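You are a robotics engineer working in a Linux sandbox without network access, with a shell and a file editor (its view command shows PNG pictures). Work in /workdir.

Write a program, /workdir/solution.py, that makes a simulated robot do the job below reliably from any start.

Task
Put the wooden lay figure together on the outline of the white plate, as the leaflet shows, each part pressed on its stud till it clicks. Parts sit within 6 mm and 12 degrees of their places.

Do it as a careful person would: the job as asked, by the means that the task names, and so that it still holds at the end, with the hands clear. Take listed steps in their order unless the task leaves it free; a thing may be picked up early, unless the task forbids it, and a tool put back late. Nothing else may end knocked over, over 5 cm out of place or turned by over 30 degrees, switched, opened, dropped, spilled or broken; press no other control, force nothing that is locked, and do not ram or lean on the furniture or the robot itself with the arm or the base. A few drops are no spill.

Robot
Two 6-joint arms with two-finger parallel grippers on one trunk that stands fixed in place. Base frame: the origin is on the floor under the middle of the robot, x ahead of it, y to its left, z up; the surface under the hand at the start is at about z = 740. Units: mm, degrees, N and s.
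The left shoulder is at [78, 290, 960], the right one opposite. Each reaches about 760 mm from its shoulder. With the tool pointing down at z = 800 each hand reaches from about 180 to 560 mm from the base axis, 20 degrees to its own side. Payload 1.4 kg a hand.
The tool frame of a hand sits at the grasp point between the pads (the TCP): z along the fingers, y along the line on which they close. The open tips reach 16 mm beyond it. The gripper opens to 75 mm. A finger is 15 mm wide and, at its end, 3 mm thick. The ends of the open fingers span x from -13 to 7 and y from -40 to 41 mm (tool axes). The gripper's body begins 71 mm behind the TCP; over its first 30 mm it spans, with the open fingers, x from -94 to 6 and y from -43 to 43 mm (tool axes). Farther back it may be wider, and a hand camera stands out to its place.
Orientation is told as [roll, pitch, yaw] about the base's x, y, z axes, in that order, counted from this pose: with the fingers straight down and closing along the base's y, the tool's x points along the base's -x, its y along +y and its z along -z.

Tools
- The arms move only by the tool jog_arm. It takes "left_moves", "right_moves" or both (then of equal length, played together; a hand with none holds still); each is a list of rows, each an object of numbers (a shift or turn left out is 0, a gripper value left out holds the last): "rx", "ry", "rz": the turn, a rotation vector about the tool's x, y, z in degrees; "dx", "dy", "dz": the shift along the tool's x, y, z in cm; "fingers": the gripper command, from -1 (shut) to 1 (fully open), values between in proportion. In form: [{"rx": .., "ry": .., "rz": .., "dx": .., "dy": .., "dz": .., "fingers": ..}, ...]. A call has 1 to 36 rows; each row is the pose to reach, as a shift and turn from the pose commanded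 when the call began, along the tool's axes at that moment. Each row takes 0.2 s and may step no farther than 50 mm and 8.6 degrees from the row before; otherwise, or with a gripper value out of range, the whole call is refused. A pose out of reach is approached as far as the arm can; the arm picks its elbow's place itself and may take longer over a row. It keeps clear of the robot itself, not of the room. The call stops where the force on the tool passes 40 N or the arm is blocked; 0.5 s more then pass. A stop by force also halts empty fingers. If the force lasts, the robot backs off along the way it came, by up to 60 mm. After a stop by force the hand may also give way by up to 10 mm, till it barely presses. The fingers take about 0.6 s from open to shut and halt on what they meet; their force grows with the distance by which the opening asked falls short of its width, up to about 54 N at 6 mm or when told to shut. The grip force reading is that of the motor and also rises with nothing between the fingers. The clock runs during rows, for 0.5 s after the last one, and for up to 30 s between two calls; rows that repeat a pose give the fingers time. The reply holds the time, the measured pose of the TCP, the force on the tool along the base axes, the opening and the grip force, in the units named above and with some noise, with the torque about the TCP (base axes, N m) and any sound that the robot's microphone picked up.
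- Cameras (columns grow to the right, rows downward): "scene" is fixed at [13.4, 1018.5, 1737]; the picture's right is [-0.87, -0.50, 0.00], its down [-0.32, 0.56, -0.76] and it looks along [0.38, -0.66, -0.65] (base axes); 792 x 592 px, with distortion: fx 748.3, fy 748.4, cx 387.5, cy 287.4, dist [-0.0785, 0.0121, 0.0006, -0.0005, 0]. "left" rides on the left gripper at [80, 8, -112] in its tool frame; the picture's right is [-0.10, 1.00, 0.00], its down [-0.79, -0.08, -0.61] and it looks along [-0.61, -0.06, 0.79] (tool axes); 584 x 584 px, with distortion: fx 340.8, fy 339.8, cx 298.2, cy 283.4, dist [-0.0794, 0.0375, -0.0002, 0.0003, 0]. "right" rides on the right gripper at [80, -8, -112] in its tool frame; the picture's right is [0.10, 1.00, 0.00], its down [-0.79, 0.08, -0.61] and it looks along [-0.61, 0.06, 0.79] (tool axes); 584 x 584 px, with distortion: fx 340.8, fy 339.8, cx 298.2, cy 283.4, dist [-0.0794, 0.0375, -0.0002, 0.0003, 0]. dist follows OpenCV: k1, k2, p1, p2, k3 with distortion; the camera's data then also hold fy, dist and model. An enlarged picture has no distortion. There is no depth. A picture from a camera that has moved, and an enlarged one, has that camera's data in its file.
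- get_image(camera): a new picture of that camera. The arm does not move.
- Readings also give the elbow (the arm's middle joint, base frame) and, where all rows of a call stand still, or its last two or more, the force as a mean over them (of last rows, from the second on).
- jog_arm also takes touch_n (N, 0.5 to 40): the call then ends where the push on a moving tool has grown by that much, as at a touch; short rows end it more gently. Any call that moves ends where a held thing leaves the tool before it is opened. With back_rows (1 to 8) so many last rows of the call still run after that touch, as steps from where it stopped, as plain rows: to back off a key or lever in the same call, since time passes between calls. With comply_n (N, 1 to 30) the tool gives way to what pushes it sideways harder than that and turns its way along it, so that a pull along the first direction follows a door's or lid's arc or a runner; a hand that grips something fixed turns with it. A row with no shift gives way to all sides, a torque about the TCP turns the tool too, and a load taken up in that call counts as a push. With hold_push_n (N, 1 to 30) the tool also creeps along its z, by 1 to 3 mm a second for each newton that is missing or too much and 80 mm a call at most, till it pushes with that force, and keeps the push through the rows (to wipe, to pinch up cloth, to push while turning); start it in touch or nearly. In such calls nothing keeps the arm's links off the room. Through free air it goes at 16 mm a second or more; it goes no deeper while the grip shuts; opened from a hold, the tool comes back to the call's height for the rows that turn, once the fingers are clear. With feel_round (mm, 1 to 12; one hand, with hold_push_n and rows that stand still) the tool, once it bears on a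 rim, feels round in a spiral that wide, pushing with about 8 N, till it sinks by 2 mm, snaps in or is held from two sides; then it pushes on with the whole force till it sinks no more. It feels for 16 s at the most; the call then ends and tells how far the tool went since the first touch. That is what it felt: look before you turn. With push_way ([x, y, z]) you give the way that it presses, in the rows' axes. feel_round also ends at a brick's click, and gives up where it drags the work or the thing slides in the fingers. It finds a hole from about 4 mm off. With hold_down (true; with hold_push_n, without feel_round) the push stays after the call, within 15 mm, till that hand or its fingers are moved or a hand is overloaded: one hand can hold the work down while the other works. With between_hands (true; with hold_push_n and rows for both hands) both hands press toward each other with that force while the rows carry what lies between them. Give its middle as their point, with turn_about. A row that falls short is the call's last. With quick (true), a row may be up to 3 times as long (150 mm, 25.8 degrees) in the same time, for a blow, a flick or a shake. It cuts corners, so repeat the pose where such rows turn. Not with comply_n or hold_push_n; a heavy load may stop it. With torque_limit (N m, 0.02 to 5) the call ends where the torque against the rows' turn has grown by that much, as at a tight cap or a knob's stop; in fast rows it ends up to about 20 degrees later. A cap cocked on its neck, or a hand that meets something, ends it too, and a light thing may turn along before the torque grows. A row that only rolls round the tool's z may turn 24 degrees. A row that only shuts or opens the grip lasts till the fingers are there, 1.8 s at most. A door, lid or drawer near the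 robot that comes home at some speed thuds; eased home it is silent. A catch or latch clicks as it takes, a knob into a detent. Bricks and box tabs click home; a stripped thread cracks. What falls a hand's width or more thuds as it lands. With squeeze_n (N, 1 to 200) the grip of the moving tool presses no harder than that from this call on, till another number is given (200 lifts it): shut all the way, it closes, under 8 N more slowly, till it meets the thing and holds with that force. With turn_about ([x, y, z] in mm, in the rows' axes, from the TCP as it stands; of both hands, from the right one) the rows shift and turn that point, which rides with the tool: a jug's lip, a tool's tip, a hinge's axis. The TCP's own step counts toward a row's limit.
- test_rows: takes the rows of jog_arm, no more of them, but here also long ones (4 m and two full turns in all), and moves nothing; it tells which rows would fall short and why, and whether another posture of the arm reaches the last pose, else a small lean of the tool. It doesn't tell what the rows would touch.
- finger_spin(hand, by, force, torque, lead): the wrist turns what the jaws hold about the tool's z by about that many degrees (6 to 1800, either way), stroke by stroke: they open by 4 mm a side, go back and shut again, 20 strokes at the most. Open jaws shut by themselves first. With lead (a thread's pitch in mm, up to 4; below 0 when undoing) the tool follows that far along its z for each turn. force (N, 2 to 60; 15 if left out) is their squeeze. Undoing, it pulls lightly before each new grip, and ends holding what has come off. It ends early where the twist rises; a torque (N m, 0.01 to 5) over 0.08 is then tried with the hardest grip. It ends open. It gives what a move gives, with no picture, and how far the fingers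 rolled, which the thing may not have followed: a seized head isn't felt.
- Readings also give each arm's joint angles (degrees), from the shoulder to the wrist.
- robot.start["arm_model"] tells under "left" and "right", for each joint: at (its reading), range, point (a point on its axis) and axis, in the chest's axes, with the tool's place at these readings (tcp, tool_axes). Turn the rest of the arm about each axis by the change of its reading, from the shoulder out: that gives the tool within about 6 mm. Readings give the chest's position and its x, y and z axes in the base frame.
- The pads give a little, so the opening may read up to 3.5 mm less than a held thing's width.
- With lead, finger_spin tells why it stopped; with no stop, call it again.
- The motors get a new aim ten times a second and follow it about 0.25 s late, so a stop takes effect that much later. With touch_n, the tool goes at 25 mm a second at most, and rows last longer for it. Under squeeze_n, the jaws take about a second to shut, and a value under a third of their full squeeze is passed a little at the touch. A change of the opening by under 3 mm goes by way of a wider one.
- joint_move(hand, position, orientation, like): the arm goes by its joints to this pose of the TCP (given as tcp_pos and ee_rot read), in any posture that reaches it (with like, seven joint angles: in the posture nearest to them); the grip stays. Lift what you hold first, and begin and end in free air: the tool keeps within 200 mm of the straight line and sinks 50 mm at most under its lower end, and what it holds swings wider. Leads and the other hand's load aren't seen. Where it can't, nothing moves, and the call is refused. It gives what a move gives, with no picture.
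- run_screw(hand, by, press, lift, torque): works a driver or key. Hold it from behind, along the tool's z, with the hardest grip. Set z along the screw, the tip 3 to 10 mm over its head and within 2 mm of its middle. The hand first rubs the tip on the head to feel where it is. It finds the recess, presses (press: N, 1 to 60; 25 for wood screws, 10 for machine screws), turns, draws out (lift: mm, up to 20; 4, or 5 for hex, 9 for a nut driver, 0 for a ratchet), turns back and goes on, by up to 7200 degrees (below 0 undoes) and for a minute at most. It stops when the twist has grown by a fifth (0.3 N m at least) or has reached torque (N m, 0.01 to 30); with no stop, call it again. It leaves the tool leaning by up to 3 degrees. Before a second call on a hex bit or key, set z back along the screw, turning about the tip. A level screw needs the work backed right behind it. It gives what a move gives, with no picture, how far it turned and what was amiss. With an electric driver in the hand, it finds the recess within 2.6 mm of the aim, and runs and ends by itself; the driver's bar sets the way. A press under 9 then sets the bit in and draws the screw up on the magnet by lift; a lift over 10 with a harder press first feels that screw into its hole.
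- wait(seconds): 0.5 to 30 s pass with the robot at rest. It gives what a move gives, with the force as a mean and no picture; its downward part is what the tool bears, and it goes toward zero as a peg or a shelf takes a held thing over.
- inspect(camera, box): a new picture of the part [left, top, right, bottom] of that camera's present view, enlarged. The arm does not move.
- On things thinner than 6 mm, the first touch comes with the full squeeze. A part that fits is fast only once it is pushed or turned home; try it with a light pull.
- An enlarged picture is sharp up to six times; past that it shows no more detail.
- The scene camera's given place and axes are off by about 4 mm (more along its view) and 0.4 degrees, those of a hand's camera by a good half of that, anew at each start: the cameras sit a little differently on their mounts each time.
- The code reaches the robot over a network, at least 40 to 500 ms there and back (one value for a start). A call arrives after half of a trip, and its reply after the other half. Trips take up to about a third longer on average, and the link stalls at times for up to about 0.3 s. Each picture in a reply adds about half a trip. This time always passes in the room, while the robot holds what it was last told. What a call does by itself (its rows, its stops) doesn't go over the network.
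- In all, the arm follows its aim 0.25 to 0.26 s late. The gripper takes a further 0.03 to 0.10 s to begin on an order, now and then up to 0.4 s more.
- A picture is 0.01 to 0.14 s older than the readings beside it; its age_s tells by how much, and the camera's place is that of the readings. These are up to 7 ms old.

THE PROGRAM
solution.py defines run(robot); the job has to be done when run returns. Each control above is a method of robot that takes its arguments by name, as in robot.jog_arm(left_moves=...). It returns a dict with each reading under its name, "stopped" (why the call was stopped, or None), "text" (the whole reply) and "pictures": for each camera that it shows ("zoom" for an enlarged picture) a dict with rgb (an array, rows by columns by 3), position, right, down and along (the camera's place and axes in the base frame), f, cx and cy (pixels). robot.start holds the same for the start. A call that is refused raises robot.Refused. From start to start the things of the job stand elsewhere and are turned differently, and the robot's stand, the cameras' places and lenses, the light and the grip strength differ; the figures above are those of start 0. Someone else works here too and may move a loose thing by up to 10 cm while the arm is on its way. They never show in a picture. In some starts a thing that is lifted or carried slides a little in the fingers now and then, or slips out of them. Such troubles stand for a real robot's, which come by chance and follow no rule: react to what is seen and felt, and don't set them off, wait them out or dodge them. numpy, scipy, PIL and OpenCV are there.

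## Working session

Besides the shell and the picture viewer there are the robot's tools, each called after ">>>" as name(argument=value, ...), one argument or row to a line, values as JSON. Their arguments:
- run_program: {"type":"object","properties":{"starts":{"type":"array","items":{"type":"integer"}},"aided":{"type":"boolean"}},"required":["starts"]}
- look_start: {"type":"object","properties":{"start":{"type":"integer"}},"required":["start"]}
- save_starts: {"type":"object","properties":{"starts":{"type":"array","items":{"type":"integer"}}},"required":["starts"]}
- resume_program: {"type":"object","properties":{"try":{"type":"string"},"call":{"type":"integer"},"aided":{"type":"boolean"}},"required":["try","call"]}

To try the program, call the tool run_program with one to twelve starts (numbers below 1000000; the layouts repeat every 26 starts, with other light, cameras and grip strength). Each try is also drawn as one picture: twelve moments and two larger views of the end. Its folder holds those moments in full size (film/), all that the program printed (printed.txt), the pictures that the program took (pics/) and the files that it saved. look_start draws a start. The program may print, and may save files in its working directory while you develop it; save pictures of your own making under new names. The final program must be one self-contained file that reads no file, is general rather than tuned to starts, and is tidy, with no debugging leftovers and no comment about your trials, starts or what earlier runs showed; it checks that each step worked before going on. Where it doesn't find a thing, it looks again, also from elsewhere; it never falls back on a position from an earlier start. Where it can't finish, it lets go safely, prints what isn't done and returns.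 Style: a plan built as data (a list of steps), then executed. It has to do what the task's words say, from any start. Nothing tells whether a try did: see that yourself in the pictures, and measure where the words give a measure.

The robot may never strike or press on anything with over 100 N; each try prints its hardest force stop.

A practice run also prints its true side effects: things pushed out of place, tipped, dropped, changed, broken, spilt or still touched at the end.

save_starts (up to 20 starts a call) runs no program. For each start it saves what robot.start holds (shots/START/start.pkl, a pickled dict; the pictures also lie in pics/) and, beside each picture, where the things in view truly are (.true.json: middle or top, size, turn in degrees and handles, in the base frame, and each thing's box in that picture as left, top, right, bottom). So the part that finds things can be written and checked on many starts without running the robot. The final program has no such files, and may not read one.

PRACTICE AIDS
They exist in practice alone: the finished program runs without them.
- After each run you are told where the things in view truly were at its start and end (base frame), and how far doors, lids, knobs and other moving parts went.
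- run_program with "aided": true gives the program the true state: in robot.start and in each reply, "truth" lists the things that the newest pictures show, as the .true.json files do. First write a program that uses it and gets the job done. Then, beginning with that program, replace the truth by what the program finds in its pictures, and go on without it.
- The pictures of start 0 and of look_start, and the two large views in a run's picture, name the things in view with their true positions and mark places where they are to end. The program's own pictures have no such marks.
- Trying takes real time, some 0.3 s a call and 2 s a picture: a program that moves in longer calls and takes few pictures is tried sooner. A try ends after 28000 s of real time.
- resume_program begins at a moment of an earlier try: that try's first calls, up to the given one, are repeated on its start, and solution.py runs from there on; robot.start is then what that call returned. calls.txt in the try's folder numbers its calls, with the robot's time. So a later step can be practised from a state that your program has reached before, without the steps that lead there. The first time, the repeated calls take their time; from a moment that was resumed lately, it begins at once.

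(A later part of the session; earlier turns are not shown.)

>>> run_program(
  starts=[0,1,2,3,4,5,6,7,9,10],
)

```text
start 0: the program ran to its end; ended at 4395 s after 3170 calls; force stops 0; side effects: none; picture: runs/027_start0/film.png
truly, at the start (base frame, mm): wooden pelvis middle [662.0, -299.0, 759.0], turned -72.0 degrees; wooden waist middle [484.0, -369.0, 755.0], turned 173.0 degrees; wooden chest middle [641.0, 499.0, 760.0], turned -8.0 degrees; wooden neck middle [329.0, 247.0, 751.0], turned 127.0 degrees; wooden head middle [490.0, 382.0, 760.0], turned -28.0 degrees; pale thigh middle [402.0, 306.0, 759.0], turned -171.0 degrees; pale shin middle [402.0, 186.0, 758.0], turned -177.0 degrees; pale foot middle [660.0, 395.0, 757.0], turned 156.0 degrees; pale upper arm middle [393.0, 416.0, 758.0], turned -170.0 degrees; pale forearm middle [355.0, 122.0, 757.0], turned -26.0 degrees; pale hand middle [402.0, 245.0, 757.0], turned 180.0 degrees; dark thigh middle [604.0, -205.0, 759.0], turned 155.0 degrees; dark shin middle [512.0, -260.0, 758.0], turned -93.0 degrees; dark foot middle [410.0, 55.0, 757.0], turned 164.0 degrees; dark upper arm middle [324.0, -106.0, 749.0], turned -143.0 degrees; dark forearm middle [431.0, -295.0, 757.0], turned -39.0 degrees
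truly, at the end (base frame, mm): wooden pelvis middle [466.0, 101.0, 768.0], turned -90.0 degrees; wooden waist middle [468.0, 146.0, 768.0], turned -93.0 degrees; wooden chest middle [477.0, 195.0, 769.0], turned -102.0 degrees; wooden neck middle [488.0, 241.0, 766.0], turned -111.0 degrees; wooden head middle [502.0, 273.0, 769.0], turned -124.0 degrees; pale thigh middle [446.0, 32.0, 768.0], turned -83.0 degrees; pale shin middle [446.0, -50.0, 767.0], turned -84.0 degrees; pale foot middle [443.0, -107.0, 766.0], turned -85.0 degrees; pale upper arm middle [418.0, 197.0, 767.0], turned -106.0 degrees; pale forearm middle [388.0, 152.0, 766.0], turned -107.0 degrees; pale hand middle [377.0, 105.0, 766.0], turned -106.0 degrees; dark thigh middle [496.0, 34.0, 768.0], turned -91.0 degrees; dark shin middle [504.0, -46.0, 767.0], turned -88.0 degrees; dark foot middle [506.0, -102.0, 766.0], turned -87.0 degrees; dark upper arm middle [532.0, 174.0, 767.0], turned -100.0 degrees; dark forearm middle [534.0, 123.0, 766.0], turned -101.0 degrees
step 22 placed 18 open 1 snaps 75 pops 58 off 34.2 mm 20.4 deg calls 3170 real 4811 cpu 403 mem 275 | 133 the pale thigh slipped out of the fingers | 1657 the figure doesn't stay on its outline | 2053 a joint that popped open doesn't click again | 2449 a joint that popped open doesn't click again | 2811 a joint that popped open doesn't click again | LATE

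start 1: the program ran to its end; ended at 3267 s after 2194 calls; force stops 0; side effects: none; picture: runs/027_start1/film.png
truly, at the start (base frame, mm): wooden pelvis middle [456.0, -409.0, 759.0], turned -94.0 degrees; wooden waist middle [404.0, -529.0, 758.0], turned 134.0 degrees; wooden chest middle [591.0, 270.0, 760.0], turned 122.0 degrees; wooden neck middle [289.0, 281.0, 757.0], turned -6.0 degrees; wooden head middle [366.0, 279.0, 760.0], turned 175.0 degrees; pale thigh middle [468.0, 391.0, 750.0], turned -7.0 degrees; pale shin middle [258.0, -96.0, 748.0], turned -93.0 degrees; pale foot middle [276.0, 119.0, 749.0], turned -94.0 degrees; pale upper arm middle [473.0, 271.0, 758.0], turned 148.0 degrees; pale forearm middle [392.0, 185.0, 757.0], turned 23.0 degrees; pale hand middle [352.0, 45.0, 757.0], turned 180.0 degrees; dark thigh middle [352.0, -266.0, 759.0], turned 162.0 degrees; dark shin middle [564.0, -453.0, 758.0], turned 178.0 degrees; dark foot middle [360.0, -145.0, 757.0], turned 164.0 degrees; dark upper arm middle [318.0, -523.0, 758.0], turned 134.0 degrees; dark forearm middle [362.0, -418.0, 757.0], turned 122.0 degrees
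truly, at the end (base frame, mm): wooden pelvis middle [525.0, -104.0, 768.0], turned -94.0 degrees; wooden waist middle [528.0, -58.0, 768.0], turned -88.0 degrees; wooden chest middle [531.0, -8.0, 769.0], turned -93.0 degrees; wooden neck middle [532.0, 39.0, 766.0], turned -91.0 degrees; wooden head middle [530.0, 73.0, 769.0], turned -93.0 degrees; pale thigh middle [499.0, -170.0, 768.0], turned -90.0 degrees; pale shin middle [489.0, -252.0, 767.0], turned -91.0 degrees; pale foot middle [480.0, -308.0, 766.0], turned -89.0 degrees; pale upper arm middle [474.0, -17.0, 767.0], turned -91.0 degrees; pale forearm middle [456.0, -69.0, 766.0], turned -93.0 degrees; pale hand middle [456.0, -117.0, 766.0], turned -92.0 degrees; dark thigh middle [553.0, -172.0, 768.0], turned -92.0 degrees; dark shin middle [558.0, -252.0, 767.0], turned -92.0 degrees; dark foot middle [556.0, -308.0, 766.0], turned -92.0 degrees; dark upper arm middle [589.0, -21.0, 767.0], turned -91.0 degrees; dark forearm middle [598.0, -70.0, 766.0], turned -93.0 degrees
step 25 placed 18 open 0 snaps 56 pops 38 off 2.5 mm 3.1 deg calls 2194 real 3489 cpu 277 mem 272 | 2027 the figure doesn't stay on its outline

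start 2: the program ran to its end; ended at 4329 s after 2951 calls; force stops 0; side effects: none; picture: runs/027_start2/film.png
truly, at the start (base frame, mm): wooden pelvis middle [626.0, -394.0, 759.0], turned 127.0 degrees; wooden waist middle [402.0, -438.0, 758.0], turned 5.0 degrees; wooden chest middle [652.0, 309.0, 757.0], turned 95.0 degrees; wooden neck middle [398.0, 422.0, 757.0], turned 81.0 degrees; wooden head middle [483.0, 408.0, 760.0], turned 55.0 degrees; pale thigh middle [544.0, 404.0, 759.0], turned 86.0 degrees; pale shin middle [352.0, 86.0, 758.0], turned -177.0 degrees; pale foot middle [518.0, 281.0, 757.0], turned -84.0 degrees; pale upper arm middle [352.0, 265.0, 758.0], turned -144.0 degrees; pale forearm middle [273.0, 55.0, 748.0], turned -87.0 degrees; pale hand middle [352.0, 145.0, 757.0], turned -180.0 degrees; dark thigh middle [352.0, -166.0, 759.0], turned 162.0 degrees; dark shin middle [312.0, -274.0, 758.0], turned 6.0 degrees; dark foot middle [361.0, -27.0, 757.0], turned 22.0 degrees; dark upper arm middle [352.0, -105.0, 758.0], turned 141.0 degrees; dark forearm middle [308.0, -396.0, 757.0], turned 121.0 degrees
truly, at the end (base frame, mm): wooden pelvis middle [476.0, 1.0, 768.0], turned -89.0 degrees; wooden waist middle [482.0, 45.0, 768.0], turned -107.0 degrees; wooden chest middle [495.0, 93.0, 769.0], turned -102.0 degrees; wooden neck middle [504.0, 139.0, 766.0], turned -102.0 degrees; wooden head middle [509.0, 174.0, 769.0], turned -102.0 degrees; pale thigh middle [457.0, -68.0, 768.0], turned -84.0 degrees; pale shin middle [456.0, -150.0, 767.0], turned -84.0 degrees; pale foot middle [454.0, -207.0, 766.0], turned -84.0 degrees; pale upper arm middle [438.0, 94.0, 767.0], turned -102.0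 degrees; pale forearm middle [411.0, 47.0, 766.0], turned -103.0 degrees; pale hand middle [402.0, 0.0, 766.0], turned -101.0 degrees; dark thigh middle [498.0, -68.0, 768.0], turned -104.0 degrees; dark shin middle [487.0, -147.0, 767.0], turned -104.0 degrees; dark foot middle [472.0, -201.0, 766.0], turned -106.0 degrees; dark upper arm middle [550.0, 71.0, 767.0], turned -102.0 degrees; dark forearm middle [550.0, 21.0, 766.0], turned -101.0 degrees
step 23 placed 18 open 1 snaps 57 pops 40 off 79.6 mm 31.7 deg calls 2951 real 4805 cpu 367 mem 269 | 92 the dark upper arm slipped out of the fingers | 243 the wooden chest slipped out of the fingers | 254 the wooden chest slipped out of the fingers | 938 the dark shin doesn't go on its stud | 1370 the dark hand doesn't show clearly | 1476 the dark hand doesn't show clearly | 2716 the figure doesn't stay on its outline | LATE

start 3: the program ran to its end; ended at 4356 s after 2749 calls; force stops 2, the hardest at 40 N; side effects: none; picture: runs/027_start3/film.png
truly, at the start (base frame, mm): wooden pelvis middle [595.0, -421.0, 757.0], turned 93.0 degrees; wooden waist middle [712.0, -249.0, 758.0], turned 138.0 degrees; wooden chest middle [766.0, 380.0, 760.0], turned -159.0 degrees; wooden neck middle [684.0, 470.0, 757.0], turned -19.0 degrees; wooden head middle [459.0, 462.0, 760.0], turned 157.0 degrees; pale thigh middle [508.0, 245.0, 759.0], turned -19.0 degrees; pale shin middle [420.0, -67.0, 749.0], turned 104.0 degrees; pale foot middle [582.0, 512.0, 748.0], turned -8.0 degrees; pale upper arm middle [518.0, 362.0, 758.0], turned 26.0 degrees; pale forearm middle [524.0, 121.0, 757.0], turned -121.0 degrees; pale hand middle [502.0, 195.0, 757.0], turned -180.0 degrees; dark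 thigh middle [519.0, -165.0, 759.0], turned -8.0 degrees; dark shin middle [502.0, -234.0, 758.0], turned -173.0 degrees; dark foot middle [510.0, 5.0, 757.0], turned 164.0 degrees; dark upper arm middle [502.0, -55.0, 758.0], turned 141.0 degrees; dark forearm middle [554.0, -324.0, 757.0], turned 168.0 degrees
truly, at the end (base frame, mm): wooden pelvis middle [509.0, 59.0, 768.0], turned -86.0 degrees; wooden chest middle [519.0, 153.0, 769.0], turned -96.0 degrees; wooden neck middle [519.0, 200.0, 766.0], turned -80.0 degrees; wooden head middle [511.0, 233.0, 769.0], turned -82.0 degrees; pale thigh middle [489.0, -11.0, 768.0], turned -86.0 degrees; pale shin middle [486.0, -92.0, 767.0], turned -85.0 degrees; pale foot middle [482.0, -149.0, 766.0], turned -86.0 degrees; pale upper arm middle [462.0, 148.0, 767.0], turned -95.0 degrees; pale forearm middle [442.0, 98.0, 766.0], turned -95.0 degrees; pale hand middle [439.0, 50.0, 766.0], turned -96.0 degrees; dark thigh middle [538.0, -7.0, 768.0], turned -95.0 degrees; dark shin middle [538.0, -87.0, 767.0], turned -97.0 degrees; dark foot middle [530.0, -143.0, 766.0], turned -100.0 degrees; dark upper arm middle [576.0, 137.0, 767.0], turned -95.0 degrees; dark forearm middle [582.0, 87.0, 766.0], turned -95.0 degrees; dark hand middle [574.0, 47.0, 766.0], turned -96.0 degrees
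step 23 placed 18 open 1 snaps 88 pops 71 off 21.1 mm 14.2 deg calls 2749 real 4809 cpu 327 mem 289 | 772 the left arm was stopped on its way | 775 the left arm was stopped on its way | 778 the left arm was stopped on its way | 1507 the figure doesn't stay on its outline | 2024 the figure doesn't stay on its outline | 2641 the figure doesn't stay on its outline | LATE

start 4: the program ran to its end; ended at 4454 s after 2883 calls; force stops 0; side effects: none; picture: runs/027_start4/film.png
truly, at the start (base frame, mm): wooden pelvis middle [460.0, -576.0, 756.0], turned -171.0 degrees; wooden waist middle [567.0, -408.0, 758.0], turned -21.0 degrees; wooden chest middle [612.0, 210.0, 760.0], turned -179.0 degrees; wooden neck middle [407.0, 282.0, 757.0], turned 3.0 degrees; wooden head middle [657.0, 313.0, 760.0], turned 45.0 degrees; pale thigh middle [406.0, 203.0, 759.0], turned 155.0 degrees; pale shin middle [374.0, 1.0, 758.0], turned 0.0 degrees; pale foot middle [466.0, 325.0, 757.0], turned 1.0 degrees; pale upper arm middle [516.0, 250.0, 758.0], turned 81.0 degrees; pale forearm middle [423.0, -54.0, 757.0], turned -6.0 degrees; pale hand middle [402.0, 45.0, 757.0], turned -180.0 degrees; dark thigh middle [402.0, -266.0, 759.0], turned 162.0 degrees; dark shin middle [638.0, -515.0, 758.0], turned 7.0 degrees; dark foot middle [310.0, -233.0, 748.0], turned -109.0 degrees; dark upper arm middle [402.0, -205.0, 758.0], turned 141.0 degrees; dark forearm middle [348.0, -525.0, 757.0], turned -174.0 degrees
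truly, at the end (base frame, mm): wooden pelvis middle [478.0, -98.0, 768.0], turned -88.0 degrees; wooden waist middle [485.0, -54.0, 768.0], turned -111.0 degrees; wooden chest middle [490.0, -6.0, 769.0], turned -85.0 degrees; wooden neck middle [486.0, 41.0, 766.0], turned -88.0 degrees; wooden head middle [484.0, 76.0, 769.0], turned -93.0 degrees; pale thigh middle [456.0, -167.0, 768.0], turned -88.0 degrees; pale shin middle [449.0, -249.0, 767.0], turned -89.0 degrees; pale foot middle [442.0, -305.0, 766.0], turned -88.0 degrees; pale upper arm middle [432.0, -20.0, 767.0], turned -90.0 degrees; pale forearm middle [416.0, -72.0, 766.0], turned -90.0 degrees; pale hand middle [419.0, -120.0, 766.0], turned -90.0 degrees; dark thigh middle [511.0, -164.0, 768.0], turned -88.0 degrees; dark upper arm middle [548.0, -11.0, 767.0], turned -86.0 degrees; dark forearm middle [555.0, -56.0, 766.0], turned -105.0 degrees; dark hand middle [547.0, -91.0, 767.0], turned -73.0 degrees; red handbag middle [419.0, -156.0, 766.0], turned -90.0 degrees
step 22 placed 18 open 1 snaps 74 pops 57 off 62.4 mm 44.2 deg calls 2883 real 4800 cpu 341 mem 269 | 1345 a joint that popped open doesn't click again | 2349 a joint that popped open doesn't click again | 2757 a joint that popped open doesn't click again | LATE

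start 5: the program ran to its end; ended at 4466 s after 2695 calls; force stops 0; side effects: none; picture: runs/027_start5/film.png
truly, at the start (base frame, mm): wooden pelvis middle [652.0, -205.0, 759.0], turned -66.0 degrees; wooden waist middle [640.0, -300.0, 758.0], turned 158.0 degrees; wooden chest middle [706.0, 485.0, 760.0], turned -157.0 degrees; wooden neck middle [364.0, 330.0, 748.0], turned 86.0 degrees; wooden head middle [544.0, 502.0, 760.0], turned 149.0 degrees; pale thigh middle [564.0, 423.0, 759.0], turned -166.0 degrees; pale shin middle [430.0, 501.0, 758.0], turned 158.0 degrees; pale foot middle [518.0, 595.0, 748.0], turned -95.0 degrees; pale upper arm middle [381.0, 177.0, 755.0], turned -17.0 degrees; pale forearm middle [492.0, 148.0, 757.0], turned 109.0 degrees; pale hand middle [452.0, 245.0, 757.0], turned -180.0 degrees; dark thigh middle [452.0, -66.0, 759.0], turned 162.0 degrees; dark shin middle [544.0, -382.0, 755.0], turned -93.0 degrees; dark foot middle [405.0, -137.0, 757.0], turned -89.0 degrees; dark upper arm middle [476.0, 36.0, 758.0], turned -136.0 degrees; dark forearm middle [551.0, -241.0, 757.0], turned -22.0 degrees
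truly, at the end (base frame, mm): wooden pelvis middle [472.0, 111.0, 768.0], turned -86.0 degrees; wooden waist middle [471.0, 156.0, 767.0], turned -91.0 degrees; wooden chest middle [470.0, 206.0, 769.0], turned -86.0 degrees; wooden neck middle [468.0, 253.0, 766.0], turned -90.0 degrees; wooden head middle [464.0, 288.0, 769.0], turned -88.0 degrees; pale thigh middle [453.0, 41.0, 768.0], turned -85.0 degrees; pale shin middle [451.0, -41.0, 767.0], turned -85.0 degrees; pale foot middle [448.0, -98.0, 766.0], turned -87.0 degrees; pale upper arm middle [413.0, 192.0, 767.0], turned -89.0 degrees; pale forearm middle [399.0, 140.0, 766.0], turned -87.0 degrees; pale hand middle [403.0, 92.0, 766.0], turned -87.0 degrees; dark thigh middle [506.0, 46.0, 768.0], turned -89.0 degrees; dark shin middle [515.0, -33.0, 767.0], turned -89.0 degrees; dark foot middle [516.0, -89.0, 766.0], turned -88.0 degrees; dark upper arm middle [528.0, 199.0, 767.0], turned -89.0 degrees; dark forearm middle [540.0, 150.0, 766.0], turned -88.0 degrees
step 23 placed 18 open 2 snaps 69 pops 53 off 15.4 mm 6.3 deg calls 2695 real 4804 cpu 328 mem 292 | 113 the dark thigh slipped out of the fingers | 167 the pale hand slipped out of the fingers | 1697 the figure doesn't stay on its outline | LATE

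start 6: the program ran to its end; ended at 4432 s after 2948 calls; force stops 0; side effects: none; picture: runs/027_start6/film.png
truly, at the start (base frame, mm): wooden pelvis middle [674.0, -403.0, 759.0], turned 8.0 degrees; wooden waist middle [587.0, -442.0, 758.0], turned -133.0 degrees; wooden chest middle [662.0, 210.0, 760.0], turned -179.0 degrees; wooden neck middle [650.0, 324.0, 757.0], turned 20.0 degrees; wooden head middle [592.0, 432.0, 751.0], turned 125.0 degrees; pale thigh middle [464.0, 332.0, 759.0], turned 87.0 degrees; pale shin middle [466.0, -76.0, 758.0], turned 24.0 degrees; pale foot middle [362.0, 15.0, 750.0], turned -92.0 degrees; pale upper arm middle [536.0, 263.0, 758.0], turned -91.0 degrees; pale forearm middle [367.0, 143.0, 748.0], turned 80.0 degrees; pale hand middle [452.0, 45.0, 757.0], turned -180.0 degrees; dark thigh middle [452.0, -266.0, 759.0], turned 162.0 degrees; dark shin middle [461.0, -388.0, 758.0], turned -13.0 degrees; dark foot middle [460.0, -145.0, 757.0], turned 164.0 degrees; dark upper arm middle [483.0, 127.0, 758.0], turned 1.0 degrees; dark forearm middle [381.0, -463.0, 754.0], turned 37.0 degrees
truly, at the end (base frame, mm): wooden pelvis middle [480.0, -104.0, 768.0], turned -66.0 degrees; wooden waist middle [468.0, -62.0, 767.0], turned -87.0 degrees; wooden chest middle [466.0, -12.0, 769.0], turned -85.0 degrees; wooden neck middle [461.0, 35.0, 766.0], turned -86.0 degrees; wooden head middle [456.0, 70.0, 769.0], turned -85.0 degrees; pale thigh middle [487.0, -176.0, 768.0], turned -64.0 degrees; pale shin middle [513.0, -254.0, 767.0], turned -66.0 degrees; pale foot middle [528.0, -308.0, 766.0], turned -66.0 degrees; pale upper arm middle [411.0, -28.0, 767.0], turned -85.0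 degrees; pale forearm middle [399.0, -81.0, 766.0], turned -85.0 degrees; pale hand middle [405.0, -129.0, 766.0], turned -85.0 degrees; dark thigh middle [525.0, -159.0, 768.0], turned -84.0 degrees; dark shin middle [540.0, -237.0, 767.0], turned -86.0 degrees; dark foot middle [544.0, -293.0, 766.0], turned -85.0 degrees; dark upper arm middle [525.0, -16.0, 767.0], turned -85.0 degrees; dark forearm middle [540.0, -65.0, 766.0], turned -84.0 degrees
step 23 placed 18 open 1 snaps 76 pops 59 off 32.7 mm 12.6 deg calls 2948 real 4815 cpu 317 mem 295 | 1714 a joint that popped open doesn't click again | 2716 the figure doesn't stay on its outline | LATE

start 7: the program ran to its end; ended at 2165 s after 1091 calls; force stops 0; side effects: none; picture: runs/027_start7/film.png
truly, at the start (base frame, mm): wooden pelvis middle [629.0, -390.0, 759.0], turned 138.0 degrees; wooden waist middle [350.0, -452.0, 758.0], turned 117.0 degrees; wooden chest middle [537.0, 495.0, 751.0], turned -126.0 degrees; wooden neck middle [416.0, 454.0, 751.0], turned 32.0 degrees; wooden head middle [651.0, 317.0, 754.0], turned 26.0 degrees; pale thigh middle [518.0, 284.0, 759.0], turned -7.0 degrees; pale shin middle [352.0, 86.0, 758.0], turned -177.0 degrees; pale foot middle [458.0, 373.0, 757.0], turned -34.0 degrees; pale upper arm middle [341.0, 421.0, 758.0], turned 80.0 degrees; pale forearm middle [258.0, 111.0, 748.0], turned 74.0 degrees; pale hand middle [352.0, 145.0, 757.0], turned -180.0 degrees; dark thigh middle [396.0, -342.0, 759.0], turned 89.0 degrees; dark shin middle [311.0, -322.0, 758.0], turned 103.0 degrees; dark foot middle [312.0, -26.0, 757.0], turned -26.0 degrees; dark upper arm middle [352.0, -105.0, 758.0], turned 141.0 degrees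; dark forearm middle [519.0, -407.0, 757.0], turned 178.0 degrees
truly, at the end (base frame, mm): wooden pelvis middle [531.0, -2.0, 768.0], turned -92.0 degrees; wooden waist middle [534.0, 44.0, 768.0], turned -91.0 degrees; wooden chest middle [535.0, 94.0, 769.0], turned -90.0 degrees; wooden neck middle [536.0, 141.0, 766.0], turned -94.0 degrees; wooden head middle [535.0, 176.0, 769.0], turned -93.0 degrees; pale thigh middle [505.0, -69.0, 768.0], turned -91.0 degrees; pale shin middle [495.0, -150.0, 767.0], turned -91.0 degrees; pale foot middle [486.0, -206.0, 766.0], turned -90.0 degrees; pale upper arm middle [479.0, 83.0, 767.0], turned -90.0 degrees; pale forearm middle [463.0, 31.0, 766.0], turned -90.0 degrees; pale hand middle [465.0, -17.0, 766.0], turned -89.0 degrees; dark thigh middle [561.0, -69.0, 768.0], turned -90.0 degrees; dark shin middle [568.0, -148.0, 767.0], turned -91.0 degrees; dark foot middle [566.0, -204.0, 766.0], turned -93.0 degrees; dark upper arm middle [593.0, 84.0, 767.0], turned -90.0 degrees; dark forearm middle [604.0, 34.0, 766.0], turned -88.0 degrees
step 25 placed 18 open 0 snaps 34 pops 16 off 3.1 mm 3.6 deg calls 1091 real 2538 cpu 166 mem 265 | 657 the left arm was stopped on its way

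start 9: the program ran to its end; ended at 1002 s after 764 calls; force stops 0; side effects: none; picture: runs/027_start9/film.png
truly, at the start (base frame, mm): wooden pelvis middle [620.0, -386.0, 759.0], turned 61.0 degrees; wooden waist middle [609.0, -243.0, 758.0], turned -80.0 degrees; wooden chest middle [612.0, 360.0, 760.0], turned -179.0 degrees; wooden neck middle [478.0, 344.0, 757.0], turned 162.0 degrees; wooden head middle [575.0, 563.0, 751.0], turned -166.0 degrees; pale thigh middle [587.0, 456.0, 759.0], turned 173.0 degrees; pale shin middle [375.0, 263.0, 758.0], turned 129.0 degrees; pale foot middle [736.0, 400.0, 749.0], turned -100.0 degrees; pale upper arm middle [337.0, 364.0, 757.0], turned -84.0 degrees; pale forearm middle [442.0, -19.0, 757.0], turned 101.0 degrees; pale hand middle [402.0, 195.0, 757.0], turned -180.0 degrees; dark thigh middle [350.0, -119.0, 759.0], turned 32.0 degrees; dark shin middle [419.0, -289.0, 758.0], turned 72.0 degrees; dark foot middle [329.0, -26.0, 748.0], turned 80.0 degrees; dark upper arm middle [511.0, -275.0, 758.0], turned 91.0 degrees; dark forearm middle [324.0, -301.0, 748.0], turned 79.0 degrees
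truly, at the end (base frame, mm): wooden pelvis middle [620.0, -386.0, 759.0], turned 61.0 degrees; wooden waist middle [609.0, -243.0, 758.0], turned -80.0 degrees; wooden chest middle [612.0, 360.0, 760.0], turned -179.0 degrees; wooden neck middle [478.0, 344.0, 757.0], turned 162.0 degrees; wooden head middle [575.0, 563.0, 751.0], turned -166.0 degrees; pale thigh middle [587.0, 456.0, 759.0], turned 173.0 degrees; pale shin middle [375.0, 263.0, 758.0], turned 129.0 degrees; pale foot middle [736.0, 400.0, 749.0], turned -100.0 degrees; pale upper arm middle [337.0, 364.0, 757.0], turned -84.0 degrees; pale forearm middle [442.0, -19.0, 757.0], turned 101.0 degrees; pale hand middle [402.0, 195.0, 757.0], turned -180.0 degrees; dark thigh middle [350.0, -119.0, 759.0], turned 32.0 degrees; dark shin middle [419.0, -289.0, 758.0], turned 72.0 degrees; dark foot middle [329.0, -26.0, 748.0], turned 80.0 degrees; dark upper arm middle [511.0, -275.0, 758.0], turned 91.0 degrees; dark forearm middle [324.0, -301.0, 748.0], turned 79.0 degrees
step 0 placed 0 open 0 snaps 0 pops 0 off 0.0 mm 0.0 deg calls 764 real 1442 cpu 227 mem 273 | 190 the pale foot is not to be found | 380 the pale foot is not to be found | 572 the pale foot is not to be found | 764 the pale foot is not to be found | GAVE UP

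start 10: the program ran to its end; ended at 1813 s after 1144 calls; force stops 0; side effects: none; picture: runs/027_start10/film.png
truly, at the start (base frame, mm): wooden pelvis middle [598.0, -402.0, 759.0], turned -179.0 degrees; wooden waist middle [692.0, -369.0, 754.0], turned -101.0 degrees; wooden chest middle [620.0, 253.0, 760.0], turned 8.0 degrees; wooden neck middle [600.0, 446.0, 748.0], turned 178.0 degrees; wooden head middle [540.0, 256.0, 760.0], turned -101.0 degrees; pale thigh middle [412.0, 368.0, 759.0], turned -176.0 degrees; pale shin middle [402.0, -17.0, 758.0], turned 119.0 degrees; pale foot middle [389.0, 284.0, 757.0], turned 100.0 degrees; pale upper arm middle [338.0, 161.0, 757.0], turned -109.0 degrees; pale forearm middle [327.0, -35.0, 749.0], turned 113.0 degrees; pale hand middle [402.0, 95.0, 757.0], turned 180.0 degrees; dark thigh middle [412.0, -266.0, 759.0], turned 146.0 degrees; dark shin middle [511.0, -368.0, 758.0], turned 116.0 degrees; dark foot middle [330.0, -180.0, 751.0], turned -36.0 degrees; dark upper arm middle [447.0, -492.0, 758.0], turned 158.0 degrees; dark forearm middle [319.0, -389.0, 748.0], turned 131.0 degrees
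truly, at the end (base frame, mm): wooden pelvis middle [579.0, -43.0, 768.0], turned -90.0 degrees; wooden waist middle [580.0, 2.0, 768.0], turned -90.0 degrees; wooden chest middle [582.0, 52.0, 769.0], turned -90.0 degrees; wooden neck middle [581.0, 99.0, 766.0], turned -90.0 degrees; wooden head middle [578.0, 134.0, 769.0], turned -90.0 degrees; pale thigh middle [556.0, -112.0, 768.0], turned -89.0 degrees; pale shin middle [548.0, -193.0, 767.0], turned -89.0 degrees; pale foot middle [541.0, -249.0, 766.0], turned -89.0 degrees; pale upper arm middle [525.0, 41.0, 767.0], turned -90.0 degrees; pale forearm middle [509.0, -11.0, 766.0], turned -90.0 degrees; pale hand middle [511.0, -59.0, 766.0], turned -91.0 degrees; dark thigh middle [611.0, -110.0, 768.0], turned -89.0 degrees; dark shin middle [621.0, -189.0, 767.0], turned -89.0 degrees; dark foot middle [620.0, -245.0, 766.0], turned -91.0 degrees; dark upper arm middle [640.0, 42.0, 767.0], turned -90.0 degrees; dark forearm middle [651.0, -7.0, 766.0], turned -89.0 degrees
step 25 placed 18 open 0 snaps 30 pops 12 off 3.1 mm 3.0 deg calls 1144 real 2306 cpu 147 mem 266
```

```bash
cd /workdir; ls; wc -l src/*.py dev/*.py; cat solution.py; ls runs | tail -30; ps aux | head -30
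```

```text
dev
old
pics
runs
shots
solution.py
src
start0
tmp
    87 src/a_geometry.py
   264 src/b_kit.py
    92 src/c_arm.py
   201 src/d_vision.py
   248 src/e_motion.py
   109 src/f_plate.py
   127 src/g_sight.py
   317 src/h_grasp.py
   266 src/i_world.py
   251 src/j_hands.py
   391 src/k_job.py
    19 dev/aid.py
    15 dev/brief.py
   111 dev/drive.py
    31 dev/ex.py
    42 dev/kin.py
    46 dev/lab.py
    17 dev/load.py
    13 dev/loads.py
     8 dev/m.py
    91 dev/mock.py
    26 dev/recs.py
   103 dev/shape0.py
  2875 total
import sys; sys.path.insert(0,'/workdir/dev')
from drive import *
def run(robot):
    tests=[("twist_test","wooden waist",2.5),("twist_test","dark shin",-5)]
    drive(robot,plan=PLAN[:-2]+tests+PLAN[-2:],cap=80)
016_start5
016_start6
016_start7
016_start9
017_start11
017_start8
018_start11
018_start8
019_start8
020_start8
021_start8
022_start8
023_start8
024_start0
024_start3
025_start1
025_start11
025_start6
025_start8
026_start1
027_start0
027_start1
027_start10
027_start2
027_start3
027_start4
027_start5
027_start6
027_start7
027_start9
USER       PID %CPU %MEM    VSZ   RSS TTY      STAT START   TIME COMMAND
root         1  1.0  0.3  65208 12736 ?        S<Ll 12:19   1:00 /process_api --firecracker-init --addr 0.0.0.0:2024 --max-ws-buffer-size 32768 --block-local-connections --log-vsock-port 5002 --control-vsock-port 5001 --listen-vsock-port 2024 --tcp-readiness-only --auth-required
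root         2  0.0  0.0      0     0 ?        S    12:19   0:00 [kthreadd]
root         3  0.0  0.0      0     0 ?        S    12:19   0:00 [pool_workqueue_release]
root         4  0.0  0.0      0     0 ?        I<   12:19   0:00 [kworker/R-rcu_gp]
root         5  0.0  0.0      0     0 ?        I<   12:19   0:00 [kworker/R-sync_wq]
root         6  0.0  0.0      0     0 ?        I<   12:19   0:00 [kworker/R-kvfree_rcu_reclaim]
root         7  0.0  0.0      0     0 ?        I<   12:19   0:00 [kworker/R-slub_flushwq]
root         8  0.0  0.0      0     0 ?        I<   12:19   0:00 [kworker/R-netns]
root        10  0.0  0.0      0     0 ?        I<   12:19   0:00 [kworker/0:0H-kblockd]
root        13  0.0  0.0      0     0 ?        I<   12:19   0:00 [kworker/R-mm_percpu_wq]
root        14  0.0  0.0      0     0 ?        S    12:19   0:00 [ksoftirqd/0]
root        15  0.0  0.0      0     0 ?        I    12:19   0:01 [rcu_preempt]
root        16  0.0  0.0      0     0 ?        S    12:19   0:00 [rcu_exp_par_gp_kthread_worker/0]
root        17  0.0  0.0      0     0 ?        S    12:19   0:00 [rcu_exp_gp_kthread_worker]
root        18  0.0  0.0      0     0 ?        S    12:19   0:00 [migration/0]
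root        19  0.0  0.0      0     0 ?        I<   12:19   0:00 [kworker/R-vmap_drain]
root        20  0.0  0.0      0     0 ?        I<   12:19   0:00 [kworker/R-vmap_drain_helpers]
root        21  0.0  0.0      0     0 ?        S    12:19   0:00 [cpuhp/0]
root        22  0.0  0.0      0     0 ?        S    12:19   0:00 [cpuhp/1]
root        23  0.0  0.0      0     0 ?        S    12:19   0:00 [migration/1]
root        24  0.0  0.0      0     0 ?        S    12:19   0:00 [ksoftirqd/1]
root        26  0.0  0.0      0     0 ?        I<   12:19   0:00 [kworker/1:0H-kblockd]
root        27  0.0  0.0      0     0 ?        S    12:19   0:00 [kdevtmpfs]
root        28  0.0  0.0      0     0 ?        I<   12:19   0:00 [kworker/R-inet_frag_wq]
root        29  0.0  0.0      0     0 ?        I    12:19   0:00 [rcu_tasks_kthread]
root        30  0.0  0.0      0     0 ?        I    12:19   0:00 [rcu_tasks_rude_kthread]
root        31  0.0  0.0      0     0 ?        I<   12:19   0:00 [kworker/R-cgroup_pidlist_destroy]
root        32  0.0  0.0      0     0 ?        S    12:19   0:00 [kauditd]
root        33  0.0  0.0      0     0 ?        S<   12:19   0:00 [pr/ttyS0]
```

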